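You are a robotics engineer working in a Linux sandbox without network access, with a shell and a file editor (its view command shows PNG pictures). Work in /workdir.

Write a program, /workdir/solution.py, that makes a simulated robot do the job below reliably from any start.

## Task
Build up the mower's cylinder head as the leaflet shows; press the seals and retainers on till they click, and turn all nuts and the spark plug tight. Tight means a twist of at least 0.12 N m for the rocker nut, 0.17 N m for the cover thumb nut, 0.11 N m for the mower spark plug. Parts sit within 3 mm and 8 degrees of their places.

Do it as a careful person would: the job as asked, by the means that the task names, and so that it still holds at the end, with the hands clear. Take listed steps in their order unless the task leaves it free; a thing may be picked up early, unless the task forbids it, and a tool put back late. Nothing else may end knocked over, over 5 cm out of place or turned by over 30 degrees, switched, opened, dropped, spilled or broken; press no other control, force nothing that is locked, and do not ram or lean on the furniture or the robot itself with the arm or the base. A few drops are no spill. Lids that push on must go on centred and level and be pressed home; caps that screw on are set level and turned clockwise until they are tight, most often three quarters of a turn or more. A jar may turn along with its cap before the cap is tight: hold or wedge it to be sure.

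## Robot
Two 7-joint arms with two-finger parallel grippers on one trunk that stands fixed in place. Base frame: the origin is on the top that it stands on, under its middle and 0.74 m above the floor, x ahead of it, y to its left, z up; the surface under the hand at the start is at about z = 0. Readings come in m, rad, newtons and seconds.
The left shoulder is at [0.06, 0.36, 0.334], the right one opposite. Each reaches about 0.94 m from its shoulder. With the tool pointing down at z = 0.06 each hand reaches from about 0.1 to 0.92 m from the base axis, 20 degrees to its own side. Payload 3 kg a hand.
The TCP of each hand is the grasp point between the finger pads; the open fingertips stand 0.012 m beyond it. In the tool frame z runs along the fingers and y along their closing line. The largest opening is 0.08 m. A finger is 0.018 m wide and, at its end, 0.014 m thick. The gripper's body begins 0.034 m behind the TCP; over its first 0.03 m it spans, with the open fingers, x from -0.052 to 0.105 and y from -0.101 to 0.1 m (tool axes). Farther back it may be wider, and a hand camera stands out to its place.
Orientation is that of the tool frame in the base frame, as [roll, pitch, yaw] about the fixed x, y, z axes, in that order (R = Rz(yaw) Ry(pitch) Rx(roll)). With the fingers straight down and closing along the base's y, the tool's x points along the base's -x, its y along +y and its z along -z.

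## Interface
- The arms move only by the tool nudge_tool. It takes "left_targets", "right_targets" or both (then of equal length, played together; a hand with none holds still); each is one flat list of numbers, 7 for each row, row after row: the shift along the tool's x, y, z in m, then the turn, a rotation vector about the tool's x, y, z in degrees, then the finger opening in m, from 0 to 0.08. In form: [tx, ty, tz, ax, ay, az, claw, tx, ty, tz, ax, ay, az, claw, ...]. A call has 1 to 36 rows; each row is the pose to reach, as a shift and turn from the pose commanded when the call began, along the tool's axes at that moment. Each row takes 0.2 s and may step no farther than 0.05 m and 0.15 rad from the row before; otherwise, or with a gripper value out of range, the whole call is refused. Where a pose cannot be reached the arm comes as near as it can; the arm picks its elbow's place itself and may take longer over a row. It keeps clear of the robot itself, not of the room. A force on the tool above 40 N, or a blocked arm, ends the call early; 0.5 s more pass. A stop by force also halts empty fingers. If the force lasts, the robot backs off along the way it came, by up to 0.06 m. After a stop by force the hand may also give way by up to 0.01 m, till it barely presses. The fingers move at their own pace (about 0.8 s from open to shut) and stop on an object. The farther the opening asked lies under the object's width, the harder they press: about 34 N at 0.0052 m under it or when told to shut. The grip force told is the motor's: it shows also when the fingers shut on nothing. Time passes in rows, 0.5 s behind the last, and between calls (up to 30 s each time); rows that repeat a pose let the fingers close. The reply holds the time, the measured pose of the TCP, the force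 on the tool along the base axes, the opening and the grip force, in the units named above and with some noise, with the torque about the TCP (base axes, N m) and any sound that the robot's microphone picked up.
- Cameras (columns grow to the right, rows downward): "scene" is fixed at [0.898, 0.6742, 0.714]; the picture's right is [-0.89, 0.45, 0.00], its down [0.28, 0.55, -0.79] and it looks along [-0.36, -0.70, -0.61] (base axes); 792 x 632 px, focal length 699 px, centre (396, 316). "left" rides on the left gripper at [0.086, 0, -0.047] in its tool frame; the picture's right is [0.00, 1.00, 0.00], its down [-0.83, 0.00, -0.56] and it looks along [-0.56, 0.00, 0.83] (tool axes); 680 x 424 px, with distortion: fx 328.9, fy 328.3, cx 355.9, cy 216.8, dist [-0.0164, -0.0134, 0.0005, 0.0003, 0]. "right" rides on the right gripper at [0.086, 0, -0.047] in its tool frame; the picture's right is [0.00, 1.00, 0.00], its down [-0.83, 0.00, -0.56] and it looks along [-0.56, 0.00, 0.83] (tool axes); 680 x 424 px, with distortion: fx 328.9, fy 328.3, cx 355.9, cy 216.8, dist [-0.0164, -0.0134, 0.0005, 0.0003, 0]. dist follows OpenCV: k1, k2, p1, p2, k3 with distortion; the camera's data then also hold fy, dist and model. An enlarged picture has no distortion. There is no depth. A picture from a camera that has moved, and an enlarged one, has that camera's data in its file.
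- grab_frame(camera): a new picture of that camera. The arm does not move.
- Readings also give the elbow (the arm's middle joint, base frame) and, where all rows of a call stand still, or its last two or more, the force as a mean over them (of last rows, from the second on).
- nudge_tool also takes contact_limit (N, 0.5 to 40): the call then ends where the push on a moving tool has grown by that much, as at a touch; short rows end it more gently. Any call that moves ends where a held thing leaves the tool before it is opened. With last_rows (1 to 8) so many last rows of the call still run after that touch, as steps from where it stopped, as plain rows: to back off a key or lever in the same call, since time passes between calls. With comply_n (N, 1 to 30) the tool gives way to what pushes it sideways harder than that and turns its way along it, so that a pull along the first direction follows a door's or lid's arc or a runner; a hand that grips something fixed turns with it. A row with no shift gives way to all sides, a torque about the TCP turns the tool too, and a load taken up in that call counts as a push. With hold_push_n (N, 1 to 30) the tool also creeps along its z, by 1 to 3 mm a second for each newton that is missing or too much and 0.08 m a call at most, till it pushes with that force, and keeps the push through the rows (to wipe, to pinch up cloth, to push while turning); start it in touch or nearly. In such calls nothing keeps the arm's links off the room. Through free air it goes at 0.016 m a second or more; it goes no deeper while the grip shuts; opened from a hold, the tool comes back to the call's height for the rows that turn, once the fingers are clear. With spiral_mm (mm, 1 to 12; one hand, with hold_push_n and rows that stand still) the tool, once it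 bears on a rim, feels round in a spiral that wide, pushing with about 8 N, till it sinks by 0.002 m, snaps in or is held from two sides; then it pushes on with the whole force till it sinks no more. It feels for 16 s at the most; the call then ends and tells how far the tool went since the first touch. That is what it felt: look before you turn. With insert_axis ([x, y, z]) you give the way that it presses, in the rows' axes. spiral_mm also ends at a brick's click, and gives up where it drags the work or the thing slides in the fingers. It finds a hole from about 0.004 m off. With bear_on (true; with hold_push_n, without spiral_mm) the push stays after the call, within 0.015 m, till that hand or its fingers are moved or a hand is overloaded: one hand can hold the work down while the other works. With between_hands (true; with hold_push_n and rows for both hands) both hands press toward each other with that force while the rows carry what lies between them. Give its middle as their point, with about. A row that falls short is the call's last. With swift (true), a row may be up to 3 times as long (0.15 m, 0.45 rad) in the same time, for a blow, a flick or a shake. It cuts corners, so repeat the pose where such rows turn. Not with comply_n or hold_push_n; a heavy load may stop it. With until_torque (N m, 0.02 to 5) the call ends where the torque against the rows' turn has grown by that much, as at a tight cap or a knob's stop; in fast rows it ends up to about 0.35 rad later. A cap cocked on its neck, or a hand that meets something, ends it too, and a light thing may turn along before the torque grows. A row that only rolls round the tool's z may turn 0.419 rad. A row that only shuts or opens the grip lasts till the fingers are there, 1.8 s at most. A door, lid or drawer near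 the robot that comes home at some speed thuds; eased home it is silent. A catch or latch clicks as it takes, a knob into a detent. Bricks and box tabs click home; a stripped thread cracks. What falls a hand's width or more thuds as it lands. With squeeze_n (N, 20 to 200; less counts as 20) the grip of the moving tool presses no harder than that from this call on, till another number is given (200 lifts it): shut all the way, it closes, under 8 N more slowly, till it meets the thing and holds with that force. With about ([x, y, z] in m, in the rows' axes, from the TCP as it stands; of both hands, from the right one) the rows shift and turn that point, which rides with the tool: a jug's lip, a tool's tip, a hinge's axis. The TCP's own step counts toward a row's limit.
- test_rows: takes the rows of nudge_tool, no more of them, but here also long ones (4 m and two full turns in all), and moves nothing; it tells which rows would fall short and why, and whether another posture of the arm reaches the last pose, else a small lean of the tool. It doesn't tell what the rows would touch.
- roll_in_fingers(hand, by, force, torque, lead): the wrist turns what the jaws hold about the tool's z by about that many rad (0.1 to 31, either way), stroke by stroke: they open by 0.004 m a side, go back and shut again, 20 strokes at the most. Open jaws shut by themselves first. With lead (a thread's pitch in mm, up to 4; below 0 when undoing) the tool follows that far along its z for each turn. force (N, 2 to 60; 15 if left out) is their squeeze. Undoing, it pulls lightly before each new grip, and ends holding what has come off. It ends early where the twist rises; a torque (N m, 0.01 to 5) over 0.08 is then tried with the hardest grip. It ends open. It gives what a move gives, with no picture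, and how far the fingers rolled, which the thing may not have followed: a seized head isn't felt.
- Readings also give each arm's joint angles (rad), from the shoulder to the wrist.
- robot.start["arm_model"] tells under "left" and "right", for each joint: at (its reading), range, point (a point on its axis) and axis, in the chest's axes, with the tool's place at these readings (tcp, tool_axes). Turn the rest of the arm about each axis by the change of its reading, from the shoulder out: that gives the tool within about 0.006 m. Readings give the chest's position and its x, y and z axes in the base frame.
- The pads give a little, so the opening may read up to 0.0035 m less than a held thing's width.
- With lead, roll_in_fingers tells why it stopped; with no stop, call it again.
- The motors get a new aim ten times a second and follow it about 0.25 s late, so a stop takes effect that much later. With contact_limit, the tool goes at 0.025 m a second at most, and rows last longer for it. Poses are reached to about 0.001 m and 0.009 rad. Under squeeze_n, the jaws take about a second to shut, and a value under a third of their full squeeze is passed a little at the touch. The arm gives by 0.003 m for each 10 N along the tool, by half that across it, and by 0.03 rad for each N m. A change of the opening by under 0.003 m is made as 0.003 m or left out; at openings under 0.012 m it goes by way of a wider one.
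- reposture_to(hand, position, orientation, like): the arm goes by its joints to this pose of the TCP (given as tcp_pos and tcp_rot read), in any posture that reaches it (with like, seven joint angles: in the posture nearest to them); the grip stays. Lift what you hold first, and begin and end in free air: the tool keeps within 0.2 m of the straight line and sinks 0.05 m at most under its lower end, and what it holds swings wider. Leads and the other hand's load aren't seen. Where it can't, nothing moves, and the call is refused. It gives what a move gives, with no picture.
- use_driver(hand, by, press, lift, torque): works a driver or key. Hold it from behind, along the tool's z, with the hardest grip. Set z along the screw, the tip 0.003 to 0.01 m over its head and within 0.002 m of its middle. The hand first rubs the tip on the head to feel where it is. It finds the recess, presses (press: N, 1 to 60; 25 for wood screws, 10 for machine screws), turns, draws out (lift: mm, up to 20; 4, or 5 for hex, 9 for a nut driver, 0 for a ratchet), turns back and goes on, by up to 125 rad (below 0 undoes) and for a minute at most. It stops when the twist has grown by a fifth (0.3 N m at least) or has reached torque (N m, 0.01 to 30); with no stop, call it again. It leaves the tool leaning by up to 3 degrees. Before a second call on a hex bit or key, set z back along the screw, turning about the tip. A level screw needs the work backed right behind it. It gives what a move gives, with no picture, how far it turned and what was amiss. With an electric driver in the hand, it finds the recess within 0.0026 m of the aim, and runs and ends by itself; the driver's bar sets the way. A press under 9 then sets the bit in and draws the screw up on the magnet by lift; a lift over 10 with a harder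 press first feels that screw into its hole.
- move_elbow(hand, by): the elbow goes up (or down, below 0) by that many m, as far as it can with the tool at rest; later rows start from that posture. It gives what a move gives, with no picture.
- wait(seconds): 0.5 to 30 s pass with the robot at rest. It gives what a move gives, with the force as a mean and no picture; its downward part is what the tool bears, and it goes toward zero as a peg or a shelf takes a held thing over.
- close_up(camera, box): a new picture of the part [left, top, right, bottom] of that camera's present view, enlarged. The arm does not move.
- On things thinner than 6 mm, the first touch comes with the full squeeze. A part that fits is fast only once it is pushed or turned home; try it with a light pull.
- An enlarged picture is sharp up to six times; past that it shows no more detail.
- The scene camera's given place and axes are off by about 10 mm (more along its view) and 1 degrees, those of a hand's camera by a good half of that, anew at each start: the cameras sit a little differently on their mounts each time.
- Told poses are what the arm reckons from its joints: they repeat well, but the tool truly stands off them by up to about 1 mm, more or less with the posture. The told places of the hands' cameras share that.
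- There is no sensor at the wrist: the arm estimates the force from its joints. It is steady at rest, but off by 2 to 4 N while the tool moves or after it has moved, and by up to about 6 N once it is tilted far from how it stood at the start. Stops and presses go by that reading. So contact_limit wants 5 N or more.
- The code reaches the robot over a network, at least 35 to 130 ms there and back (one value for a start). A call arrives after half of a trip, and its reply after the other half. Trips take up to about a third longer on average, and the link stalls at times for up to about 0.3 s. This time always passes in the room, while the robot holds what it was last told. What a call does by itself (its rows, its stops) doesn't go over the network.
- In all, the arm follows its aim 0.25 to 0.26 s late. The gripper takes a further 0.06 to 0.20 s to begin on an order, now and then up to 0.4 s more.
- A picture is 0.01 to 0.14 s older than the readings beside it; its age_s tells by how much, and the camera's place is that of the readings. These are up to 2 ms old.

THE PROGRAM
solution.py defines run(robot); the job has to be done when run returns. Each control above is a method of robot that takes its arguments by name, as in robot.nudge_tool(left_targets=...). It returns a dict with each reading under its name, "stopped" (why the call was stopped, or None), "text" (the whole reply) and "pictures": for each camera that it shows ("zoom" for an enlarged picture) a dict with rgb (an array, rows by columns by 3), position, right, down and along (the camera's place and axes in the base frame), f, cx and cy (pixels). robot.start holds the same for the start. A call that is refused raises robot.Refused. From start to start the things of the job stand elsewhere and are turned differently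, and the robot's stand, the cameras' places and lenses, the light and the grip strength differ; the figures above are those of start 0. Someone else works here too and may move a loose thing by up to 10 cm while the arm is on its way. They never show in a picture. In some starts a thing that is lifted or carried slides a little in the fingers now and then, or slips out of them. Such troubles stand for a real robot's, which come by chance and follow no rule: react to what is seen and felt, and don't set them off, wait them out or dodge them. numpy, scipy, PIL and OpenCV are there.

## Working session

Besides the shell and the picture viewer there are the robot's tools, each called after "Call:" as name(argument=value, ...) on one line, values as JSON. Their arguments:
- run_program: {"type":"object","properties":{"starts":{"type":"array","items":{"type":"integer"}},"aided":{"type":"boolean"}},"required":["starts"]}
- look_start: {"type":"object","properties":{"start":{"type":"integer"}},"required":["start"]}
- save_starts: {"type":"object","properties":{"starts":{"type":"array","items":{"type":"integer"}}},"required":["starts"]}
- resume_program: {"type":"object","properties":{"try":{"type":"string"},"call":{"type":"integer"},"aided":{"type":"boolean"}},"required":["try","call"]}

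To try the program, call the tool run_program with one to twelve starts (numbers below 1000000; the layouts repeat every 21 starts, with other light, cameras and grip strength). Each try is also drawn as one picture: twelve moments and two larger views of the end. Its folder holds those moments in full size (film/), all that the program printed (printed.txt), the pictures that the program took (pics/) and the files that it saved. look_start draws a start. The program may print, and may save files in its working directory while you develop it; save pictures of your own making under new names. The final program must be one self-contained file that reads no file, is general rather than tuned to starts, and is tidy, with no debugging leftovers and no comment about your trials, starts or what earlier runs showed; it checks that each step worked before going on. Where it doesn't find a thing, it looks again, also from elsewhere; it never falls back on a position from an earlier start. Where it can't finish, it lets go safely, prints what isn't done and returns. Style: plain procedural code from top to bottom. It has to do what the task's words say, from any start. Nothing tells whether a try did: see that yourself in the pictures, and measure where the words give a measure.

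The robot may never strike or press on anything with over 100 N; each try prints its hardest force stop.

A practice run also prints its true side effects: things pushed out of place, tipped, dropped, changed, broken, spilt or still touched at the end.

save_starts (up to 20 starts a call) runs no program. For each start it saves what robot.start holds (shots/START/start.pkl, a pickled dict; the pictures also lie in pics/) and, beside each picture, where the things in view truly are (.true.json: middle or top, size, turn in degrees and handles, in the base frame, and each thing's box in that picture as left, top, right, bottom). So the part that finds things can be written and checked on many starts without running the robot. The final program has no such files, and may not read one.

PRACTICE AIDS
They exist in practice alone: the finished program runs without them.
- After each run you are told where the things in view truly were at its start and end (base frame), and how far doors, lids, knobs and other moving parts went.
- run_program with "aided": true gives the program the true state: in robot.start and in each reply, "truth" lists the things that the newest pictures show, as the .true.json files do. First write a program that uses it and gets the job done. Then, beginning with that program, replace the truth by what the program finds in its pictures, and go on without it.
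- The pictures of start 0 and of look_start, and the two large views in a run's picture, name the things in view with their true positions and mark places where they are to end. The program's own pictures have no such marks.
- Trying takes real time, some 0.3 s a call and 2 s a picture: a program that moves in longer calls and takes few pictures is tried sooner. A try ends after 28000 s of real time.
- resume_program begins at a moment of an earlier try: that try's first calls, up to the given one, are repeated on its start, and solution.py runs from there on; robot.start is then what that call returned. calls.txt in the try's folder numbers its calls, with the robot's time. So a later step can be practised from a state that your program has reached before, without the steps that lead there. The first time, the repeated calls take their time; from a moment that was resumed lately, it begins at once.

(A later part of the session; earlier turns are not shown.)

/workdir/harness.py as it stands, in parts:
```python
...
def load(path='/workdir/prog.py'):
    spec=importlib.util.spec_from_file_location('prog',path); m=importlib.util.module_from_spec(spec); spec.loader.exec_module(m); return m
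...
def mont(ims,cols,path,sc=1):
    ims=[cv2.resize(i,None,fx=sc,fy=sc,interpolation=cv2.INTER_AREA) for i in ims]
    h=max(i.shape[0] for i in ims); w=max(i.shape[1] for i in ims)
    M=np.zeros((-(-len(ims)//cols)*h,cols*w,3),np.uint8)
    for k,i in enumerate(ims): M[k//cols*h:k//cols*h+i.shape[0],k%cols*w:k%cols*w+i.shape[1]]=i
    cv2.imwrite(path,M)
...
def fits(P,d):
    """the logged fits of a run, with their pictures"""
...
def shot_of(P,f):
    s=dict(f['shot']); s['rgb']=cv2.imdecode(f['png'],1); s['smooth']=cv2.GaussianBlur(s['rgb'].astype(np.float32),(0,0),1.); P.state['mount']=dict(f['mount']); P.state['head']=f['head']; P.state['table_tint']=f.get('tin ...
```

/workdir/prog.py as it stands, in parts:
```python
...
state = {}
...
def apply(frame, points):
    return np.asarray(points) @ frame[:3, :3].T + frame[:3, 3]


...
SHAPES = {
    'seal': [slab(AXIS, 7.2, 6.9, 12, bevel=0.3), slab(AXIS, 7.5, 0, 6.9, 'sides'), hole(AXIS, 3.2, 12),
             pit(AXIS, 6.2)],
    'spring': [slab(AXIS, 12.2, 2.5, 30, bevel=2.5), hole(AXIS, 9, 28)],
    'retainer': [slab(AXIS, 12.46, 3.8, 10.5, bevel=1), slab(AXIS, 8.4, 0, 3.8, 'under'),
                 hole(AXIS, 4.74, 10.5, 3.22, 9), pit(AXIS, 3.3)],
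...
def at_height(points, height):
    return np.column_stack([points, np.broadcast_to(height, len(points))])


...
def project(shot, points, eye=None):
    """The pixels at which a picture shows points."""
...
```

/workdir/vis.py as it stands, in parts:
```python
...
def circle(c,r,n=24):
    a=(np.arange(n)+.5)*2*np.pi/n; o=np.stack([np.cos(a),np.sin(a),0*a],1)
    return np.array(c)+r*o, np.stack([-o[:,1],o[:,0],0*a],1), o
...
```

```bash
cd /workdir; python3 brief.py 029_start35 029_start40 029_start31 029_start33
```

```text
== runs/029_start35  hea0.59 cal0.93 cal0.92 lea0.95
49 76s seal: a.85 b.98 w13.7 h.96 h.93 v15.8 v15.0 @-0.7 PT-0.44/22N S.87 ok
78 122s seal: a.90 b1 w13.7 h.90 h.89 v29.0 v29.0 @-0.6 PT-0.44/24N S.88 ok
107 164s spring: a.96 b.72 w23.8 h.70 h.73 v-2.0 S.75 ok
125 189s spring: a.94 b.86 w23.8 h.77 h.87 v-0.3 S.93 ok
142 215s retainer: a.98 b.97 w23.8 h.94 h.97 v14.2 v0.4 PT0.46/18N S.89 ok
173 255s retainer: a1 [176 make room retainer left] a1 b.82 w22.6 h.95 [186 put down retainer [430.0 190.5 0.1] 0.00 -29.68 -110.20] [196 examined retainer 143.61 [430.2 188.7 5.8] 0.36] b.99 w23.8 h.89 h.97 v0.6 PT0.36/20N S.93 ok
222 377s plate: a.96 b.87 w5.5 h.82 h.72(0.1,-0.2,-1.7) v17.9 v-1.1 S.91 ok
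243 407s pushrod: a.98 b1(-2.3,-0.5,0.0) w5.1 h.87 h.86 v-0.0 S.96 ok
261 436s pushrod: a.98(1.6,0.1,0.1) b.97(-1.7,-0.6,0.0) w5.1 h.85 h.90 v0.1 S.97 ok
279 461s rocker: [281 elbow [0.32 0.28 0.52] [0.31 0.31 0.53]] a1 b.94 w20.7 h.92 h.89 v0.8 S.86 ok
297 485s rocker: [299 elbow [0.27 0.21 0.54] [0.26 0.28 0.58]] a1 b.93 w20.7 h.90 h.95(-0.0,0.5,-7.8) v0.3 S.94 ok
317 510s rocker nut: a.83 b.76 w16.8 h.76 h.80 v0.0 pull0.10/-16N run:131/139 RT131/139 run:130/139 S.80 ok
357 627s rocker nut: [359 elbow [0.23 0.44 0.60] [0.22 0.42 0.61]] a.78 b.83 w17.2 h.80 h.82 v-0.4 pull0.00/-11N run:47/139 RT47/139 run:46/139 S.85 ok
405 753s gasket: a.99 b.87 w10.5 h.90 h.95 S.87(0.1,-0.3,2.2)<2.47,-0.00,0.30> ok
424 781s cover: a.97 b.95 w25.4 h.93 h.87(-0.3,-1.3,-3.5) v0.3 S.88 ok
444 811s thumb nut: a.50 b.79 w21.5 h.87 h.78 v-0.2 pull0.00/-11N run:21/93 RT21/93 run:19/93 S.75 ok
497 964s thumb nut: a.56 b.85 w21.5 h.94 h.79 v0.2 pull0.10/-14N run:- RT- run:- S.73 ok
549 1122s plug: a.91 b.91 w12.1 h.88 h.85 v-1.0 pull0.00/-11N run:- F20.3-22.2x10 - S.85<-0.04,-0.03,11.23> ok [616 elbow [0.01 0.27 0.65] [0.00 0.30 0.65]]
== runs/029_start40  hea0.70 cal0.94 cal0.94 lea0.91
49 72s seal: a1 b.98 w14.0 h.87 h.93 v28.4 v28.2 @-1.6 PT-1.78/24N S.85 ok
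81 119s seal: a.99 b.97 w14.0 h.84 h.86 v28.8 v28.8 @-0.6 PT-1.78/25N S.90 ok
114 161s spring: a1 b.83 w23.8 h.74 h.81 v-1.1 S.87 ok
132 186s spring: a1 [135 make room spring left] a1 b.92 w23.8 h.66 [147 put down spring [530.0 90.6 0.9] 0.00 -29.79 -150.14] [157 examined spring 46.14 [530.3 90.0 14.8] 1.03] b.06(-5.3,3.4,-0.2) [159 TROUBLE the spring is no longer where it was [([571, 48, 15], 118.0, 0, [0, 30]), ([385, -34, 100], 130.0, 0, [85, 115])]] [160 truth [([571, 48, 15], 118.0, 0, [0, 30]), ([385, -34, 100], 130.0, 0, [85, 115])]] [168 examined spring -209.47 [515.6 108.6 14.6] 0.03] a1 b.80 w23.8 h.68 h.72 v-1.2 S.87 ok
196 320s retainer: a1 b.97 w23.0 h.87 h.93(0.3,-0.2,-2.4) v15.6 v14.9 @0.6(1.5,0.3) PT-0.68/18N S.89 ok
226 363s retainer: a1 b.95 w23.0 h.90 h.87 v1.2 PT-0.68/19N S.89 ok
257 399s plate: a.82 b.89 w5.5 h.84 h.85 v-1.7 S.78c0.38 ok
285 438s pushrod: a.98 b1(-1.8,0.7,0.1) w5.1 h.89 h.98 v-0.4 S.91 ok
303 464s pushrod: a.97 b.97 w5.1 h.97 h.98 v0.1 S.94 ok
320 487s rocker: a1 b.98 w20.7 h.89 h.89 v0.7 S.92 ok
339 512s rocker: a1 b.98 w20.7 h.95 h.92 v15.3 v-0.1 S.92 ok
357 534s rocker nut: a.80 b.80 w16.8 h.73 h.76 v-0.0 pull0.00/-7N run:-158/139 RT-158/139 run:-158/139 S.87 ok
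401 653s rocker nut: a.82 b.78 w16.8 h.76 h.75 v0.7 pull0.00/-8N run:-158/139 RT-158/139 run:-158/139 S.86 ok
447 772s gasket: [449 elbow [-0.02 0.44 0.64] [-0.02 0.42 0.65]] a.99 b.84 w10.9 [!458 None stopped in row 4 (right hand): the held thing left the tool; the commanded pose is now the m] [458 TROUBLE the gasket is not in the hand [([400, -247, 18], 96.0, 0, [16, 20])]] [459 truth [([400, -247, 18], 96.0, 0, [16, 20])]] [469 examined gasket 305.51 [391.2 -243.7 10.3] 1.52] [476 examined gasket 1111.43 [400.1 -247.3 18.9] 0.24] b.92 w10.9 h.96 h.91 S.88(0.2,-0.9,2.5) ok
489 840s cover: a.92 b1 w25.4 [!498 None stopped in row 4 (right hand): the held thing left the tool; the commanded pose is now the m] [498 TROUBLE the cover is not in the hand [([585, -368, 49], 85.0, 0, [0, 97])]] [499 truth [([585, -368, 49], 85.0, 0, [0, 97])]] [509 examined cover 982.07 [585.5 -368.0 50.1] 0.26] [515 examined cover 999.31 [585.6 -368.1 50.1] 0.24] b.99 w25.4 h.93 h.90 v0.2 S.93 ok
529 901s thumb nut: a.50 [538 examined thumb nut 123.35 [506.7 -221.7 17.3] 0.26] b.93 w21.8 h.79(-0.1,-0.1,1.6) h.85 v0.2 pull0.00/-11N run:41/93 RF40/93 RT41/93 run:38/93 S.78 ok
594 1069s thumb nut: a.71 [604 examined thumb nut 45.80 [537.8 -135.9 16.9] 0.32] b.71 w21.8 h.93(-1.2,0.3,1.5) h.80 v1.4 pull0.00/-8N run:121/93 RT121/93 run:120/93 S.81(1.0,0.3,1.7) ok
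652 1233s plug: a.96 b.87 w12.1 h.90 h.90 v0.1 pull0.50/-10N run:180/50 F20.3-22.2x9 170/50 S.91(1.6,-1.7,0.5)<0.39,0.09,19.77> ok
== runs/029_start31  hea0.93 cal0.94 cal0.93 lea0.96
49 72s seal: a.95 b.97 w14.0 h.86 h.83 v28.8 v28.6 @-1.0 PT-1.07/22N S.89 ok
78 114s seal: a.92 b.96 w14.0 h.93 h.86 v-0.9 PT-1.37/24N S.89 ok
106 148s spring: a1 b.82 w23.9 h.63 h.69 v-2.3 S.88(0.3,0.3,-1.5) ok
124 172s spring: a1 b.71 w23.2 h.74 h.81 v-1.1 S.80 ok
142 195s retainer: a1 b.99 w23.2 h.96 h.96 v-0.3 PT-0.27/17N S.91 ok
169 228s retainer: a1 [172 make room retainer left] a1 b.98 w23.9 h.69 [184 put down retainer [430.0 190.3 1.0] 0.00 -15.07 -89.65] [194 examined retainer 180.45 [429.9 190.2 6.3] 0.36] b.99 w24.2 h.97 h.98 v0.1 [!213 snap stopped in row 2 (left hand): the force on the tool passed its limit at 40 N (the readings a] PT-0.17/8N S.92 ok
216 296s plate: [218 elbow [0.34 0.33 0.51] [0.30 0.28 0.53]] a.91 b.85 w5.5 h.83 h.84 v-1.9 S.89 ok
235 324s pushrod: [238 elbow [0.07 0.16 0.59] [0.05 0.28 0.65]] a.98 b1(-1.9,-0.3,0.1) w5.3 h.87 h.88 v-0.1 S.97 ok
257 355s pushrod: [259 elbow [0.04 0.27 0.65] [0.04 0.29 0.65]] a.99 b.99(-2.2,0.2,0.0) w5.5 h.93 h.91 v0.0 S.96(-0.2,-0.3,2.0) ok
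276 379s rocker: a1 b.98 w20.9 h.84 h.82 v-1.0 S.90 ok
294 401s rocker: a1 b.94 w20.9 h.84 h.88 v-0.6 S.96 ok
313 424s rocker nut: a.78 b.80 w16.8 h.81 h.81 v-0.3 pull1.30/-12N run:175/139 RT175/139 run:173/139 S.71 ok
357 541s rocker nut: a.83 b.80 w16.8 h.81 h.79 v-0.0 pull0.20/-12N run:-156/139 RT-156/139 run:-157/139 S.76 ok
400 658s gasket: a.99 [404 make room cover right] a.95 b.87 w25.5 h.93 [415 put down cover [605.0 -384.6 0.6] 0.00 0.00 51.08] a.99 b.92 w10.8 h.90 h.88 S.89 ok
436 706s cover: [442 examined cover 947.48 [604.1 -383.6 49.3] 0.15] b.82 w25.5 h.90 h.87 v0.3 S.87 ok
457 737s thumb nut: a.50 b.87 w21.6 h.78 h.74 v-0.8 pull0.10/-11N run:- RT- run:- S.81(-0.1,-0.7,1.7) ok
512 891s thumb nut: a.65 b.69 w21.9 h.97 h.87 v0.2 pull0.10/-12N run:93/93 RT92/93 run:92/93 S.74 ok
559 1040s plug: a.90 b.86 w12.2 h.87 h.86 v-0.0 pull0.10/-10N run:- F20.2-22.3x6 - S.84<-0.03,-0.02,39.95> ok
== runs/029_start33  hea0.96 cal0.95 cal0.95 lea0.98
49 71s seal: a1 b.98 w13.8 h.93 h.97 v-0.7 PT-0.66/22N S.86 ok
77 109s seal: a1 b.05(-0.1,-1.6,0.0) [82 TROUBLE the seal is no longer where it was [([632, 76, 6], 44.0, 0, [0, 12]), ([385, -34, 97], 177.0, 0, [91, 103])]] [83 truth [([635, 75, 6], 43.0, 0, [0, 12]), ([385, -34, 97], 177.0, 0, [91, 103])]] a.99 b.98 w13.6 h.92 h.91 v28.9 v28.8 @-0.6 PT-0.96/26N S.92 ok
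118 161s spring: a1 b.80 w23.6 h.73 h.80 v-2.2 S.90 ok
137 186s spring: a1 b.81 w23.8 h.68 h.79(1.3,-0.1,1.6) v-1.5 S.82 ok
157 214s retainer: a1 b.98 w24.0 h.93 h.89 v0.8 PT0.04/19N S.91 ok
183 245s retainer: a1 b.95 w23.6 h.92 h.86 v0.8 PT0.24/18N S.90 ok
210 276s plate: a.83 b.89 w5.4 h.87 h.86 v-1.7 S.88 ok
228 302s pushrod: [231 elbow [0.10 0.28 0.65] [0.10 0.31 0.65]] a.97(1.7,1.2,0.1) b1(-1.8,-0.1,0.0) w5.1 h.90(0.1,-1.5,0.5) h.96 v-0.1 S.98 ok
249 333s pushrod: a.98 b1 w4.9 h.98 h.92 v0.0 S.00 ok
267 355s rocker: [269 elbow [0.25 0.23 0.56] [0.25 0.31 0.60]] a1 b.92 w20.6 h.83 h.87 v0.4 S.91 ok
286 379s rocker: [288 elbow [0.31 0.22 0.50] [0.31 0.29 0.53]] a1 b.93 w20.6 h.87 h.93 v0.2 S.96 ok
306 404s rocker nut: [308 elbow [0.20 0.23 0.59] [0.21 0.27 0.61]] a.83 b.81 w16.7 h.80 h.81 v0.7 pull0.00/-9N run:85/139 RT85/139 run:83/139 S.90 ok
350 523s rocker nut: [352 elbow [0.24 0.17 0.54] [0.25 0.24 0.57]] a.82 b.80 w17.2 h.86 h.83 v0.1 pull0.10/-8N run:-139/139 RT-139/139 run:-140/139 S.84 ok
402 649s gasket: [404 elbow [0.02 0.24 0.63] [0.00 0.30 0.65]] a1 [407 make room cover right] a.96 b.96 w25.3 h.89 [417 put down cover [605.0 -434.7 0.6] 0.00 -0.00 48.79] a1 b.88 w10.9 h.95 h.93 S.92 ok
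438 698s cover: [444 examined cover 1037.98 [605.8 -434.8 49.3] 0.12] b.98 w25.3 h.92 h.92 v0.2 S.86 ok
458 727s thumb nut: a.52 b.91 w21.8 h.93 h.83 v-0.3 pull0.00/-7N run:38/93 RF37/93 RT38/93 run:33/93 S.82(0.3,-0.3,1.6) ok
513 883s thumb nut: a.68 b.76 w21.8 h.92 h.87 v0.5 pull0.00/-12N run:60/93 RT60/93 run:59/93 S.77 ok
561 1028s plug: a.94 b.90 w12.1 h.89 h.87 v-0.2 pull0.00/-8N run:137/50 F20.4-22.3x6 131/50 S.86<0.08,0.04,40.74> ok [626 elbow [0.02 0.24 0.64] [-0.00 0.32 0.65]]
```

```bash
cd /workdir; python3 brief.py 029_start23 029_start24 029_start36 029_start21
```

```text
== runs/029_start23  hea0.98 cal0.95 cal0.95 lea0.94
49 74s seal: a1 b.94 w13.9 h.90 h.89 v28.5 v28.2 @-1.0 PT-1.36/18N S.91 ok
81 119s seal: a1 b.95 w13.9 h.90 h.89 v27.9 v-1.2 PT-1.36/23N S.88 ok
110 153s spring: a1 b.91 w23.2 h.74 h.72 v-0.6 S.97(0.3,-0.1,1.6) ok
128 182s spring: a1 [131 make room spring left] a1 b.69 w23.8 h.60(-1.0,0.5,3.0)<-3.1,0.3,-0.4> [141 put down spring [455.0 189.6 0.9] 0.00 -26.93 -80.00] [151 examined spring 53.54 [455.4 188.1 15.1] 0.87] b.78 w23.5 h.69 h.58 v-2.0 S.87 ok
168 256s retainer: a1 b.95 w23.9 h.91 h.88 v0.5 [!193 snap stopped in row 2 (left hand): the force on the tool passed its limit at 40 N (the readings a] PT-0.36/8N S.90 ok
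196 289s retainer: a1 [199 make room retainer left] a1 b.98 w22.8 h.96 [211 put down retainer [505.0 189.6 0.9] 0.00 -0.00 -89.59] [221 examined retainer 60.00 [506.1 189.4 6.3] 0.45] b.99 w23.7 h.93 h.88 v0.2 PT-0.36/22N S.89 ok
249 384s plate: a.97 b.90 w5.3 h.80 h.75 v-2.1 S.88 ok
268 410s pushrod: [271 elbow [0.05 0.51 0.63] [0.03 0.42 0.65]] a.99 b.99(-1.6,-0.1,0.1) w5.0 h.91(-1.7,-0.9,0.4) h.85 v0.5 S.95 ok
288 437s pushrod: [290 elbow [0.05 0.51 0.62] [0.03 0.44 0.65]] a.97 b.99(-2.3,1.3,0.0) w5.0 h.74(-0.7,-0.7,-3.7) h.67(-1.6,-0.7,-0.6) v46.4 v-1.0 S.97(-0.3,-0.2,3.4) ok
308 461s rocker: [310 elbow [0.25 0.25 0.58] [0.25 0.29 0.59]] a.99 b.95 w20.6 h.86 h.90 v0.2 S.96 ok
327 483s rocker: [329 elbow [0.31 0.24 0.51] [0.31 0.29 0.53]] a1 b.93 w20.7 h.85 h.84 v0.5 S.96 ok
346 505s rocker nut: [348 elbow [0.22 0.45 0.60] [0.22 0.40 0.62]] a.78 b.79 w17.0 h.80 h.79 v0.1 pull0.00/-13N run:19/139 RT19/139 run:18/139 S.92 ok
388 621s rocker nut: a.80 [391 make room rocker nut left] a.80 b.76 w16.8 h.71 [401 put down rocker nut [380.0 264.6 0.9] 0.00 14.90 -10.20] [411 examined rocker nut 88.47 [380.7 263.2 8.4] 0.67] b.85 w17.1 h.82 h.76 v-0.1 pull0.00/-8N run:-136/139 RT-136/139 run:-136/139 S.81 ok
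452 766s gasket: a1 b.75 w10.7 h.95 h.97 S.90 ok
472 794s cover: a.98 b.97 w25.3 h.91 h.91 v-0.1 S.92 ok
491 821s thumb nut: a.58 b.87 w21.6 h.89 h.87 v-0.4 pull0.00/-11N run:- RT- run:- S.72 ok
544 969s thumb nut: a.63 b.82 w21.6 h.88 h.86 v1.4 pull4.30/-1N v1.4 pull0.00/-10N run:74/93 RT74/93 run:73/93 S.72 ok
596 1118s plug: a.93 b.81 w11.6 h.89 h.85 v-1.3 pull0.00/-11N run:- F20.6-22.6x8 - S.89<0.23,0.01,29.57> ok
== runs/029_start24  hea0.98 cal0.95 cal0.94 lea0.92
49 72s seal: a.91 b.99 w13.7 h.87 h.81 v-0.9 PT-0.94/21N S.88 ok
76 112s seal: a.97 b.98 w13.8 h.97 h.91 v-0.9 PT-0.64/23N S.83 ok
105 151s spring: a1 b.90 w23.8 h.75 h.76 v-0.5 S.93 ok
123 180s spring: a1 b.81 w24.0 h.64 h.67 v-2.3 S.74 ok
141 203s retainer: a1 b.97 w24.0 h.94 h.92 v0.5 [!164 snap stopped in row 2 (left hand): the force on the tool passed its limit at 40 N (the readings a] PT0.36/3N S.90 ok
167 234s retainer: a.96 b.98 w23.2 h.96 h.96 v0.6 PT0.36/21N S.88 ok
197 269s plate: a.98 b.86 w5.6 h.77 h.75 v-2.3 S.87 ok
215 293s pushrod: a.98(1.6,1.5,0.1) b1(-1.8,-0.6,0.0) w5.3 h.97 h.96 v0.3 S.00 ok
235 322s pushrod: a.98 b1(-1.7,-0.8,-0.0) w5.3 h.95 h.87 v0.2 S.00 ok
253 345s rocker: [255 elbow [0.20 0.30 0.62] [0.19 0.32 0.63]] a1 b.95 w21.0 h.88 h.89 v-0.2 S.87 ok
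271 370s rocker: [274 elbow [0.27 0.21 0.54] [0.26 0.29 0.58]] a1 b.88 w21.0 h.96 h.92 v-0.3 S.91 ok
290 396s rocker nut: [292 elbow [0.23 0.48 0.59] [0.22 0.40 0.61]] a.80 b.77 w17.3 h.74 h.76(1.8,-0.1,-0.1) v-0.2 pull0.50/-11N run:74/139 RT79/139 run:76/139 S.93 ok
341 520s rocker nut: a.77 b.75 w16.9 h.77 h.76 v-0.8 pull0.00/-10N run:-153/139 RT-153/139 run:-154/139 S.82 ok
384 637s gasket: a.90 [388 make room cover right] a.96 b.96 w25.3 h.93 [398 put down cover [605.0 -384.9 0.1] 0.00 0.40 55.38] a.92 b.89 w10.9 h.90 [!413 thud stopped in row 7 (right hand): the held thing left the tool; the commanded pose is now the m] [413 TROUBLE stopped in row 7 (right hand): the held thing left the tool [([411, -164, 12], 89.0, 6, [0, 25])]] [414 truth [([411, -164, 12], 89.0, 6, [0, 25])]] [424 examined gasket 349.77 [417.1 -267.3 8.3] 0.84] [430 examined gasket 15.44 [416.7 -267.7 8.8] 1.28] b.41(-0.6,-2.3,0.1) w7.3 [436 TROUBLE the fingers did not close on the gasket [([411, -162, 12], 89.0, 6, [0, 25])]] [437 truth [([411, -162, 12], 89.0, 6, [0, 25])]] [447 examined gasket 178.31 [418.2 -268.6 9.0] 1.22] [453 examined gasket -4.08 [417.7 -268.6 9.0] 1.42] [469 examined gasket 1417.99 [411.4 -162.9 12.7] 6.42] [476 examined gasket 1284.88 [411.3 -163.0 12.6] 6.36] b.92 w10.9 h.94 h.86 S.89 ok
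490 805s cover: [492 elbow [0.30 -0.29 0.54] [0.30 -0.33 0.56]] [497 examined cover 1100.34 [605.2 -384.7 48.7] 0.08] b.98 w25.5 h.95 h.89 v-0.1 S.85 ok
513 838s thumb nut: a.50 [522 examined thumb nut 110.51 [578.4 -118.2 16.3] 0.44] b.84 w21.7 h.93 h.85 v-0.7 pull0.00/-10N run:68/93 RT68/93 run:62/93 S.80(-0.2,-0.5,1.6) ok
564 987s thumb nut: a.60 [574 examined thumb nut 121.95 [548.3 -67.5 16.5] 0.09] b.79 w21.7 h.91 h.81 v0.4 pull0.00/-8N run:25/93 RT25/93 run:24/93 S.68 ok
623 1148s plug: a.94 b.80 w12.4 h.82 h.81 v-1.9 pull0.20/-10N run:161/50 F21.6-23.1x5 150/50 S.88<0.06,0.02,59.87> ok
== runs/029_start36  hea0.93 cal0.95 cal0.96 lea0.95
49 76s seal: a1 b.92 w13.8 h.92 h.94 v28.9 v28.8 @-0.8 [!75 snap stopped in row 2 (left hand): the force on the tool passed its limit at 40 N (the readings a] PT-1.02/10N S.91 ok
78 118s seal: a.94 b.95 w14.0 h.92 h.92 v29.2 v29.1 @-0.4 PT-1.02/24N S.88 ok
109 157s spring: a1 b.81 w23.2 h.70 h.79 v-1.5 S.88 ok
127 180s spring: a1 b.11 [132 TROUBLE the spring is no longer where it was [([552, 297, 15], 99.0, 0, [0, 30]), ([385, 165, 100], 139.0, 0, [85, 115])]] [133 truth [([552, 297, 15], 99.0, 0, [0, 30]), ([385, 165, 100], 139.0, 0, [85, 115])]] a1 b.85 w23.0 h.70(0.7,-1.3,-1.5) h.69 v-1.7 S.90 ok
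155 219s retainer: a1 b.94 w23.0 h.95 h.94(0.1,-0.4,-1.8) v0.9 [!176 snap stopped in row 3 (left hand): the force on the tool passed its limit at 40 N (the readings a] PT-0.22/10N S.94 ok
180 250s retainer: a1 b.95 w23.5 h.94 h.92 v14.8 v10.5 [!198 snap stopped in row 3 (left hand): the force on the tool passed its limit at 40 N (the readings a] @-1.7(-1.8,0.9) S.92 ok
201 288s plate: [203 elbow [0.01 0.28 0.65] [-0.00 0.31 0.65]] a.96 b.87 w5.4 h.86(0.9,-0.2,-2.6) h.86 v-2.2 S.81 ok
230 329s pushrod: a.98 b.99 w5.4 h.89 h.91 v-0.0 S.93(-0.1,-0.4,1.8) ok
249 353s pushrod: a.97 b.99(-2.0,-0.3,0.1) w5.1 h.80 h.81 v-0.5 S.95(-0.1,-0.0,1.6) ok
268 377s rocker: a1 b.98 w20.8 h.93 h.87 v15.5 v0.2 S.96 ok
287 403s rocker: a1 b.98 w20.8 h.90 h.90 v0.4 S.93 ok
306 426s rocker nut: a.88 b.80 w16.7 [!317 None stopped in row 3 (left hand): the held thing left the tool; the commanded pose is now the me] [317 TROUBLE the rocker nut is not in the hand [([581, 362, 8], 115.0, 0, [0, 15]), ([445, 555, 9], 162.0, 90, [-4, 21])]] [318 truth [([581, 362, 8], 115.0, 0, [0, 15]), ([445, 555, 9], 162.0, 90, [-4, 21])]] [328 examined rocker nut 34.61 [445.6 555.5 9.6] 89.15] [334 examined rocker nut 43.54 [445.8 555.2 9.4] 89.39] w17.0 [340 put down rocker nut [454.8 538.7 7.0] 5.11 61.32 -107.96] [350 examined rocker nut 45.19 [455.0 537.6 8.3] 0.13] b.83 w16.5 [!357 None stopped in row 3 (left hand): the held thing left the tool; the commanded pose is now the me] [357 TROUBLE the rocker nut is not in the hand [([581, 362, 8], 115.0, 0, [0, 15]), ([466, 571, 8], -164.0, 180, [0, 15])]] [358 truth [([581, 362, 8], 115.0, 0, [0, 15]), ([466, 571, 8], -164.0, 180, [0, 15])]] [368 examined rocker nut 64.17 [466.7 570.9 8.4] 179.57] [374 examined rocker nut 85.46 [466.7 570.9 8.3] 179.88] w17.0 [381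 put down rocker nut [462.6 564.5 17.4] 97.54 152.21 -0.01] [391 examined rocker nut 67.77 [472.4 564.1 8.3] 0.10] b.78 w16.7 h.82 h.75 v1.1 pull0.00/-10N run:60/139 RT61/139 run:60/139 S.87 ok
431 669s rocker nut: a.81 [440 examined rocker nut 51.58 [581.3 361.0 8.4] 0.41] b.93 w17.0 h.83 h.80 v0.1(1.4,0.2) pull0.00/-10N run:-149/139 RF-150/139 RT-150/139 run:-150/139 S.86 ok
488 807s gasket: a.86 [492 make room cover right] a.95 b.92 w25.4 h.92 [502 put down cover [605.0 -285.3 0.1] 0.00 0.00 62.31] a.83 [515 examined gasket 375.60 [399.0 -168.0 7.4] 3.36] b.52 [520 TROUBLE something is in the way of the gasket [([410, -170, 18], 90.0, 0, [16, 20])]] [521 truth [([410, -170, 18], 90.0, 0, [16, 20])]] [529 examined gasket 396.42 [412.8 -172.9 11.1] 7.55] b.59 w10.8 h.63(-0.3,0.4,9.8)<1.1,-9.8,-0.5> h.60 S.42(1.0,-1.1,-1.6)<-2.49,-0.91,-0.13>c0.39 S.53(0.6,-0.4,6.6) S.85(-0.8,3.3,18.1) S.68(-0.8,1.5,21.4)c0.43 S.61 ok
545 889s cover: [551 examined cover 1010.87 [605.7 -285.1 48.9] 0.21] b.90 w25.4 h.93 h.91 v17.3 v17.3 @10.0 v0.6 S.87 ok
569 928s thumb nut: a.65 [578 examined thumb nut 120.87 [564.4 42.7 16.5] 0.17] b.79 w21.6 h.87 h.92 v-0.5 pull0.00/-9N run:30/93 RT30/93 run:27/93 S.76 ok
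624 1084s thumb nut: a.44 [634 examined thumb nut 109.00 [596.5 103.3 16.9] 0.39] b.78 w21.6 h.93 h.88 v0.3 pull0.10/-11N run:29/93 RT34/93 run:30/93 S.74(0.8,0.2,1.9) ok
678 1242s plug: a.94 b.87 w11.9 h.89 h.87 v-0.7 pull0.10/-8N run:170/50 F20.3-21.9x10 161/50 S.88<0.22,0.03,10.60> ok
== runs/029_start21  hea0.96 cal0.96 cal0.94 lea0.95
49 72s seal: a1 b.97 w14.0 h.90 h.88 v29.0 v29.0 @-0.8 PT-0.41/27N S.90 ok
80 120s seal: a.99 b.96 w13.6 h.92 h.89 v28.9 v28.8 @-0.6 PT-0.41/28N S.84 ok
111 160s spring: a1 b.86 w23.0 h.70 h.73(1.8,0.1,-2.0) v-1.9 S.85 ok
130 185s spring: a.96 b.73(0.2,-1.6,0.4) w23.0 h.66 h.63 v-0.7 S.80(0.7,-0.1,1.6) ok
148 210s retainer: a1 b1 w23.2 h.74 h.73 v14.0 v13.7 @0.2 PT0.49/19N S.91 ok
177 250s retainer: a1 b1 w24.0 h.81 h.78 v1.0 PT0.29/22N S.87 ok
209 288s plate: a.85 b.91 w5.6 h.88 h.86 v-1.7 S.81 ok
226 308s pushrod: a.97 b1 w5.0 h.00 h.99 v1.0 S.97 ok
244 333s pushrod: a.96 b1(-1.8,-0.9,0.0) w5.6 h.99(0.8,-1.7,0.2) h.97 v0.2 S.97 ok
264 359s rocker: a1 b.90 w20.8 h.88 h.90 v-0.2 S.96 ok
284 384s rocker: a1 b.85 w20.8 h.91 h.87 v0.7 S.93 ok
302 406s rocker nut: a.76 b.79 w0.0 [310 TROUBLE the fingers did not close on the rocker nut [([333, 154, 8], 76.0, 0, [0, 15]), ([482, 182, 8], 67.0, 0, [0, 15])]] [311 truth [([333, 154, 8], 76.0, 0, [0, 15]), ([482, 182, 8], 67.0, 0, [0, 15])]] [321 examined rocker nut 102.07 [332.9 153.8 7.5] 0.45] [328 examined rocker nut 101.78 [332.9 153.8 7.5] 0.50] b.82 w17.2 h.60 h.66<1.7,-2.7,-0.0> v0.6 pull0.10/-7N run:169/139 RT170/139 run:168/139 S.87 ok
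371 573s rocker nut: a.81 [380 examined rocker nut 112.75 [481.2 182.5 7.5] 0.86] b.90 w16.8 h.70<3.4,1.3,0.0> h.76 v0.2 pull0.00/-5N run:-162/139 RT-162/139 run:-163/139 S.87 ok
416 695s gasket: [418 elbow [-0.02 0.51 0.61] [-0.02 0.41 0.65]] a1 b.82 w10.8 h.96 h.95 S.94 ok
434 720s cover: a.97 b.99 w25.6 h.95 h.90 v-0.4 S.90 ok
453 748s thumb nut: a.49 [462 examined thumb nut 73.24 [659.6 -236.5 16.5] 0.37] b.90 w21.6 h.91 h.86 v0.6 pull0.00/-10N run:67/93 RT68/93 run:66/93 S.64 ok
505 900s thumb nut: a.68 [515 examined thumb nut 110.86 [583.2 -138.8 16.1] 0.38] b.84 w21.6 h.91 h.80 v-0.8 pull0.00/-9N run:45/93 RT45/93 run:44/93 S.84 ok
567 1063s plug: a.92 b.84 w12.2 h.88 h.77 v-1.0 pull0.00/-7N run:179/50 F20.4-22.2x9 170/50 S.87<0.29,0.07,19.75> ok
```

```bash
cd /workdir; for r in 029_start40 029_start24 029_start36 028_start18 028_start85; do echo == $r; awk '/STEP gasket/{p=1} /STEP thumb/{p=0} p' runs/$r/log.txt | grep -E "rate|examined|search|TROUBLE|above|before|in hand|seated" | cut -c1-170; done; cat t23.py; cat showfit.py
```

```text
== 029_start40
 452    780  1368 above gasket 0.99 [-0.0 -0.0 0.2] [0.99]
 454    785  1373 before gasket 0.84 [0.2 0.1 0.3] 
 458    790  1379 TROUBLE the gasket is not in the hand [([400, -247, 18], 96.0, 0, [16, 20])]
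 463    797  1391 search gasket 0 [0.0 0.0 0.0] 12
 469    808  1407   rate 1.52 0.59 0.95 -2.10 3095.70 305.51
 469    808  1407   rate 1.55 0.59 0.95 -2.11 3095.70 300.09
 469    808  1407 examined gasket 305.51 [391.2 -243.7 10.3] 1.52
 476    824  1429   rate 0.24 0.88 1.00 10.34 3998.28 1111.43
 476    824  1429   rate 0.24 0.88 1.00 10.34 3998.28 1111.43
 476    824  1429 examined gasket 1111.43 [400.1 -247.3 18.9] 0.24
 478    828  1434 before gasket 0.92 [-0.0 -0.1 0.4] 
 483    833  1443 in hand gasket 0.96 [0.0 0.4 0.9] [0.1 -0.4 -0.2]
 485    836  1450 in hand gasket 0.91 [0.1 0.6 0.4] [0.5 -0.0 -0.3]
 489    840  1456 seated gasket 0.88 [0.2 -0.9 2.5] [2.14 -0.16 0.00 0.62]
 492    844  1464 above cover 0.92 [-0.1 0.0 0.0] [0.92]
 494    849  1469 before cover 1.00 [-0.2 -0.1 -0.2] 
 498    854  1475 TROUBLE the cover is not in the hand [([585, -368, 49], 85.0, 0, [0, 97])]
 503    862  1484 search cover 0 [0.0 0.0 0.0] 2
 509    870  1499   rate 0.26 0.94 0.92 -0.91 1997.51 982.07
 509    870  1499   rate 0.26 0.94 0.92 -0.91 1997.51 982.07
 509    870  1499 examined cover 982.07 [585.5 -368.0 50.1] 0.26
 515    882  1515   rate 0.24 0.95 0.92 -1.21 2018.20 998.19
 515    882  1516   rate 0.24 0.95 0.92 -1.21 2020.25 999.31
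 515    882  1516 examined cover 999.31 [585.6 -368.1 50.1] 0.24
 517    885  1520 before cover 0.99 [-0.0 -0.0 -0.5] 
 522    890  1527 in hand cover 0.93 [0.3 0.7 -0.1] [0.4 -0.1 -0.0]
 524    894  1534 in hand cover 0.90 [0.2 0.8 -0.1] [0.4 -0.0 -0.1]
 529    901  1547 seated cover 0.93 [0.7 0.6 -1.2] [-0.36 0.38 0.12 1.00]
== 029_start24
 388    642  1087 above gasket 0.90 [-0.0 -0.1 0.2] [0.90]
 391    645  1094 above cover 0.96 [-0.2 0.1 -0.0] [0.96]
 393    650  1100 before cover 0.96 [-0.1 -0.3 -0.0] 
 398    655  1108 in hand cover 0.93 [0.2 0.1 0.2] [-0.1 -0.1 -0.2]
 405    665  1124 above gasket 0.92 [-0.1 -0.0 0.2] [0.92]
 407    670  1130 before gasket 0.89 [-0.2 -0.1 0.3] 
 412    675  1139 in hand gasket 0.90 [-0.1 -0.4 -0.2] [0.1 0.1 0.3]
 413    678  1144 TROUBLE stopped in row 7 (right hand): the held thing left the tool [([411, -164, 12], 89.0, 6, [0, 25])]
 418    683  1153 search gasket 0 [0.0 0.0 0.0] 2
 424    693  1170   rate 0.91 0.57 0.84 -1.57 3139.23 318.18
 424    693  1170   rate 0.84 0.57 0.84 -1.45 3147.23 349.77
 424    693  1170 examined gasket 349.77 [417.1 -267.3 8.3] 0.84
 430    708  1192   rate 1.35 0.52 0.85 -2.51 2828.40 10.12
 430    708  1192   rate 1.28 0.52 0.85 -2.40 2850.87 15.44
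 430    708  1192 examined gasket 15.44 [416.7 -267.7 8.8] 1.28
 432    714  1201 before gasket 0.41 [-0.6 -2.3 0.1] 
 436    718  1207 TROUBLE the fingers did not close on the gasket [([411, -162, 12], 89.0, 6, [0, 25])]
 441    723  1216 search gasket 0 [0.0 0.0 0.0] 3
 447    732  1233   rate 1.22 0.55 0.85 -2.06 3185.79 178.31
 447    732  1233   rate 1.19 0.55 0.85 -2.00 3181.87 176.87
 447    732  1233 examined gasket 178.31 [418.2 -268.6 9.0] 1.22
 453    746  1255   rate 1.42 0.49 0.85 -2.02 2853.18 -4.08
 453    746  1255   rate 1.45 0.49 0.85 -2.13 2876.92 -6.04
 453    746  1255 examined gasket -4.08 [417.7 -268.6 9.0] 1.42
 463    760  1279 search gasket 0 [0.0 0.0 0.0] 14
 463    760  1279 search gasket 0 [0.0 0.0 0.0] 14
 463    760  1279 search gasket 0 [0.0 0.0 0.0] 14
 463    760  1279 search gasket 0 [0.0 0.0 0.0] 14
 469    773  1297   rate 6.42 0.88 0.54 -0.42 4007.47 1417.79
 469    773  1298   rate 6.42 0.88 0.54 -0.41 4007.47 1417.99
 469    773  1298 examined gasket 1417.99 [411.4 -162.9 12.7] 6.42
 476    788  1320   rate 6.36 0.85 0.55 -0.42 4007.47 1284.88
 476    788  1320   rate 6.36 0.85 0.55 -0.42 4007.47 1284.67
 476    788  1320 examined gasket 1284.88 [411.3 -163.0 12.6] 6.36
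 478    792  1324 before gasket 0.92 [0.1 -0.4 0.3] 
 483    797  1333 in hand gasket 0.94 [-0.1 -0.5 0.4] [0.1 -0.5 0.1]
 485    800  1340 in hand gasket 0.86 [-0.0 -0.3 0.0] [0.2 -0.3 0.1]
 490    805  1349 seated gasket 0.89 [-0.1 -0.4 0.6] [0.45 0.24 0.51 0.73]
 497    817  1367   rate 0.08 0.95 0.91 -0.10 2205.26 1100.34
 497    817  1367   rate 0.08 0.95 0.91 -0.09 2201.97 1094.67
 497    817  1367 examined cover 1100.34 [605.2 -384.7 48.7] 0.08
 499    820  1371 before cover 0.98 [0.2 0.1 -0.5] 
 505    826  1379 in hand cover 0.95 [0.5 0.2 -0.4] [0.0 0.1 0.1]
 507    830  1387 in hand cover 0.89 [0.5 0.0 -0.4] [0.1 0.1 0.1]
 513    838  1401 seated cover 0.85 [0.5 0.4 -0.6] [-0.04 0.24 0.24 1.00]
== 029_start36
 492    813  1368 above gasket 0.86 [-0.1 0.1 0.2] [0.86]
 495    816  1375 above cover 0.95 [-0.0 0.0 0.0] [0.95]
 497    820  1380 before cover 0.92 [0.1 0.1 0.0] 
 502    826  1388 in hand cover 0.92 [0.6 0.1 0.2] [0.1 -0.1 -0.2]
 509    836  1406 above gasket 0.83 [-0.0 -0.0 0.2] [0.83]
 515    846  1419   rate 3.36 0.62 0.95 -2.34 3192.62 375.60
 515    846  1419   rate 3.27 0.61 0.95 -2.13 3272.32 368.04
 515    846  1419 examined gasket 375.60 [399.0 -168.0 7.4] 3.36
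 517    849  1423 before gasket 0.52 [1.2 0.3 0.6] 
 520    853  1428 TROUBLE something is in the way of the gasket [([410, -170, 18], 90.0, 0, [16, 20])]
 529    868  1449   rate 7.55 0.57 0.99 -0.49 3429.21 396.42
 529    868  1449   rate 7.13 0.56 0.99 -0.05 3451.18 370.50
 529    868  1449 examined gasket 396.42 [412.8 -172.9 11.1] 7.55
 531    872  1454 before gasket 0.59 [-0.2 -1.2 -0.4] 
 536    877  1462 in hand gasket 0.63 [-0.3 0.4 9.8] [1.1 -9.8 -0.5]
 538    880  1470 in hand gasket 0.60 [-0.0 0.6 0.3] [0.7 0.1 -0.3]
 543    886  1480 seated gasket 0.42 [1.0 -1.1 -1.6] [-2.49 -0.91 -0.13 0.39]
 543    886  1481 seated gasket 0.53 [0.6 -0.4 6.6] [1.30 -1.43 0.80 0.51]
 543    886  1481 seated gasket 0.85 [-0.8 3.3 18.1] [-0.59 -0.08 0.62 0.71]
 543    886  1481 seated gasket 0.68 [-0.8 1.5 21.4] [-1.36 0.91 1.03 0.43]
 545    889  1485 seated gasket 0.61 [-1.1 0.1 -0.2] [-0.23 -0.32 0.36 0.79]
 551    899  1501   rate 0.21 0.95 0.92 -0.25 2017.68 1010.87
 551    899  1502   rate 0.21 0.95 0.92 -0.25 2017.68 1010.87
 551    899  1502 examined cover 1010.87 [605.7 -285.1 48.9] 0.21
 553    902  1506 before cover 0.90 [0.1 0.1 -0.3] 
 558    907  1514 in hand cover 0.93 [0.8 0.3 -0.4] [-0.3 0.2 -0.0]
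 560    912  1522 in hand cover 0.91 [0.6 0.8 -0.4] [-0.4 0.2 0.1]
 569    928  1553 seated cover 0.87 [0.4 0.8 -0.4] [-0.09 0.07 0.33 1.00]
== 028_start18
 413    688  1051 above gasket 0.90 [-0.1 -0.2 0.3] [0.90]
 416    691  1057 above cover 0.97 [-0.2 -0.6 0.1] [0.97]
 418    695  1062 before cover 0.98 [-0.2 0.1 0.1] 
 424    701  1072 in hand cover 0.91 [-0.3 0.1 0.4] [-0.0 -0.3 -0.1]
 431    711  1087 above gasket 0.88 [-0.1 -0.0 0.3] [0.88]
 433    717  1093 before gasket 0.84 [-0.1 0.9 0.3] 
 438    723  1100 TROUBLE the gasket is not in the hand [([394, -313, 18], 85.0, 0, [16, 20])]
 443    729  1109 search gasket 0 [0.0 0.0 0.0] 8
 447    737  1121   rate 0.42 0.92 0.98 10.00 2666.30 845.15
 447    737  1121   rate 0.42 0.92 0.98 10.00 2666.30 845.15
 447    737  1121 examined gasket 845.15 [393.8 -313.1 18.0] 0.42
 453    751  1139   rate 0.73 0.94 1.00 1.15 4007.47 1965.03
 453    751  1140   rate 0.73 0.94 1.00 1.15 4007.47 1965.03
 453    751  1140 examined gasket 1965.03 [393.6 -312.9 19.6] 0.73
 455    755  1145 before gasket 0.93 [0.2 0.3 -0.3] 
 460    760  1153 in hand gasket 0.91 [0.2 0.2 -0.4] [0.5 -0.1 -0.3]
 462    764  1161 in hand gasket 0.97 [0.2 0.6 -0.8] [0.5 -0.3 -0.4]
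 466    768  1167 seated gasket 0.90 [0.8 1.1 3.2] [2.11 -0.14 0.03 0.51]
 472    779  1184   rate 0.42 0.97 0.92 -0.74 1929.03 1008.89
 472    779  1185   rate 0.42 0.97 0.92 -0.74 1924.89 1006.58
 472    779  1185 examined cover 1008.89 [604.8 -334.6 49.7] 0.42
 474    782  1189 before cover 0.97 [-0.2 -0.0 -0.7] 
 480    788  1197 in hand cover 0.94 [0.3 -0.0 -0.7] [0.0 -0.1 0.0]
 482    792  1204 in hand cover 0.90 [0.3 0.1 -0.7] [0.1 -0.1 -0.0]
 487    799  1217 seated cover 0.86 [-0.2 -0.8 -0.5] [-0.11 0.18 0.18 1.00]
== 028_start85
 418    670  1043 above gasket 0.97 [-0.0 0.0 0.3] [0.97]
 421    674  1050 above cover 0.95 [-0.1 -0.1 0.0] [0.95]
 423    678  1055 before cover 0.99 [0.2 0.4 -0.0] 
 428    684  1063 in hand cover 0.91 [0.3 0.2 0.4] [0.1 -0.2 0.1]
 429    686  1066 TROUBLE the right arm did not get to its place [([408, -306, 18], 96.0, 0, [16, 20])]
 434    691  1073 search cover 0 [0.0 0.0 0.0] 4
 441    704  1091   rate 0.56 0.18 0.70 0.47 1739.82 -471.92
 441    704  1091   rate 0.60 0.19 0.70 0.47 1739.82 -462.49
 441    704  1091 examined cover -462.49 [464.3 36.4 135.0] 0.60
 448    719  1112   rate 0.63 0.96 0.92 -0.27 2014.82 1036.94
 448    719  1112   rate 0.63 0.96 0.92 -0.28 2016.25 1036.76
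 448    719  1112 examined cover 1036.94 [567.4 -257.7 49.5] 0.63
 451    725  1122 above gasket 0.99 [-0.0 -0.1 0.3] [0.99]
 457    735  1137   rate 0.97 0.88 0.90 -0.99 2018.38 869.64
 457    735  1137   rate 0.98 0.88 0.90 -0.99 2018.38 869.64
 457    735  1137 examined cover 869.64 [567.7 -257.7 49.9] 0.98
 459    739  1142 before cover 0.99 [1.6 -0.1 -1.3] 
 464    744  1150 in hand cover 0.92 [1.6 -0.4 -0.4] [-0.1 -0.8 0.1]
 471    754  1167 above gasket 1.00 [-0.1 0.0 0.2] [1.00]
 473    759  1173 before gasket 0.82 [0.5 -0.3 0.3] 
 478    764  1181 in hand gasket 0.93 [0.4 -0.6 0.1] [0.3 0.4 0.4]
 480    768  1190 in hand gasket 0.89 [0.3 -0.6 -0.3] [0.1 0.1 0.4]
 485    772  1197 seated gasket 0.93 [0.5 -0.1 0.7] [0.45 0.28 -0.21 0.73]
 491    784  1213   rate 0.07 0.96 0.92 0.08 1970.02 1007.23
 491    784  1213   rate 0.08 0.96 0.92 0.07 1970.02 1007.23
 491    784  1213 examined cover 1007.23 [604.4 -410.3 49.0] 0.07
 493    789  1219 before cover 0.98 [0.5 -0.0 -0.4] 
 498    794  1226 in hand cover 0.96 [0.0 -0.2 -0.2] [-0.1 0.1 0.2]
 500    798  1234 in hand cover 0.96 [-0.1 0.0 -0.2] [-0.0 0.2 0.2]
 506    806  1248 seated cover 0.91 [0.2 0.0 -0.4] [0.02 0.42 0.53 1.00]
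"""re-rates the logged examinations; shows chosen ones"""
import harness,pickle,sys,numpy as np,glob,os,re
P=harness.load(); S=P.state; P.note=P.seen=lambda *a:0
def load():
    if os.path.exists('E27.pkl'): return pickle.load(open('E27.pkl','rb'))
    E=[]
    for d in sorted(glob.glob('runs/027_*')):
        F=[f for f in harness.fits(P,d) if f['tag']=='examine']; G=[]
        for f in F:
            if G and f['kind']==G[-1][0]['kind'] and np.allclose(f['frame'],G[-1][0]['frame']) and f['shot']['call']-G[-1][-1]['shot']['call']<5 and len(G[-1])<3: G[-1].append(f)
            else: G.append([f])
        E+=G
    pickle.dump(E,open('E27.pkl','wb')); return E
def run(g,log=None):
    shots=[harness.shot_of(P,f) for f in g]; f=g[0]; kind=f['kind']; spot=f['frame'][:3,3]
    P.obstacles=lambda *a: f['others']
    size=np.linalg.norm(P.skin(P.SHAPES[kind])-P.skin(P.SHAPES[kind]).mean(0),axis=1).max()
    if log is not None: P.note=lambda *a: log.append(a)
    R=[P.rate(shots,kind,q,spot[2]) for q in P.attitudes(shots[0],kind,spot,10+.4*size)]
    return shots,R
if __name__=='__main__':
    E=load(); IM=[]
    for a in sys.argv[1:]:
        d,c=a.split(':'); g=[g for g in E if g[0]['dir'].endswith(d) and g[-1]['shot']['call']==int(c)][0]; log=[]
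        shots,R=run(g,log); [print(a,*[harness.fmt(x) for x in l]) for l in log]
        sc,b=max(R,key=lambda r:r[0])
        IM+=[harness.overlay(P,s,b['kind'],b['pose'],[o for o in g[0]['others'] if o['kind']!=b['kind']],f'{a} {sc:.0f}') for s in shots]+[np.zeros((4,4,3),np.uint8)]*(3-len(shots))
    harness.mont(IM,3,'pics/a.png',.9)
import harness,sys,numpy as np,cv2
P=harness.load(); P.state.update(mount={},head={})
def show(F,path='pics/a.png',cols=4,sc=.7):
    ims=[harness.overlay(P,harness.shot_of(P,f),f['kind'],f['frame'],f['others'],f"{f['dir'][-3:]} {f['shot']['call']} {f['tag']} {f['kind']} {f['match']:.2f}") for f in F]; harness.mont(ims,cols,path,sc)
if __name__=='__main__':
    F=[]
    for a in sys.argv[1:]:
        d,sel=a.split(':'); sel=sel.split(',')
        F+=[f for f in harness.fits(P,'runs/'+d) if f['kind'].replace(' ','') in sel or str(f['shot']['call']) in sel]
    show(F[:20])
```

```bash
cd /workdir; python3 - <<'E'
import harness,numpy as np,cv2
P=harness.load(); P.state.update(mount={},head={})
ims=[]
for d,calls in (('029_start24',(418,420,422,424)),('029_start40',(463,465,467,469)),('029_start36',(509,511,513,515))):
    F=harness.fits(P,'runs/'+d); print(d,[(f['tag'],f['shot']['call']) for f in F if calls[0]-1<=f['shot']['call']<=calls[-1]])
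    for f in F:
        if calls[0]-1<=f['shot']['call']<=calls[-1]:
            s=harness.shot_of(P,f); im=np.ascontiguousarray(s['rgb'][:,:,::-1])
            for o in f['others']:
                if o['kind']=='board':
                    for pc in P.SHAPES['board']:
                        px=P.project(s,P.apply(o['pose'],P.at_height(pc['points'],pc['top'])))
                        for p in px: cv2.circle(im,tuple(int(q) for q in p),1,(0,255,0),-1)
            cv2.putText(im,f"{d[-2:]} {f['shot']['call']} {f['tag']}",(4,22),0,.75,(0,255,255),2); ims.append(im)
harness.mont(ims,4,'pics/a.png',.7)
E
```

```text
029_start24 [('search', 418), ('examine', 420), ('examine', 422), ('examine', 424)]
029_start40 [('search', 463), ('examine', 465), ('examine', 467), ('examine', 469)]
029_start36 [('above', 509), ('examine', 511), ('examine', 513), ('examine', 515)]
```

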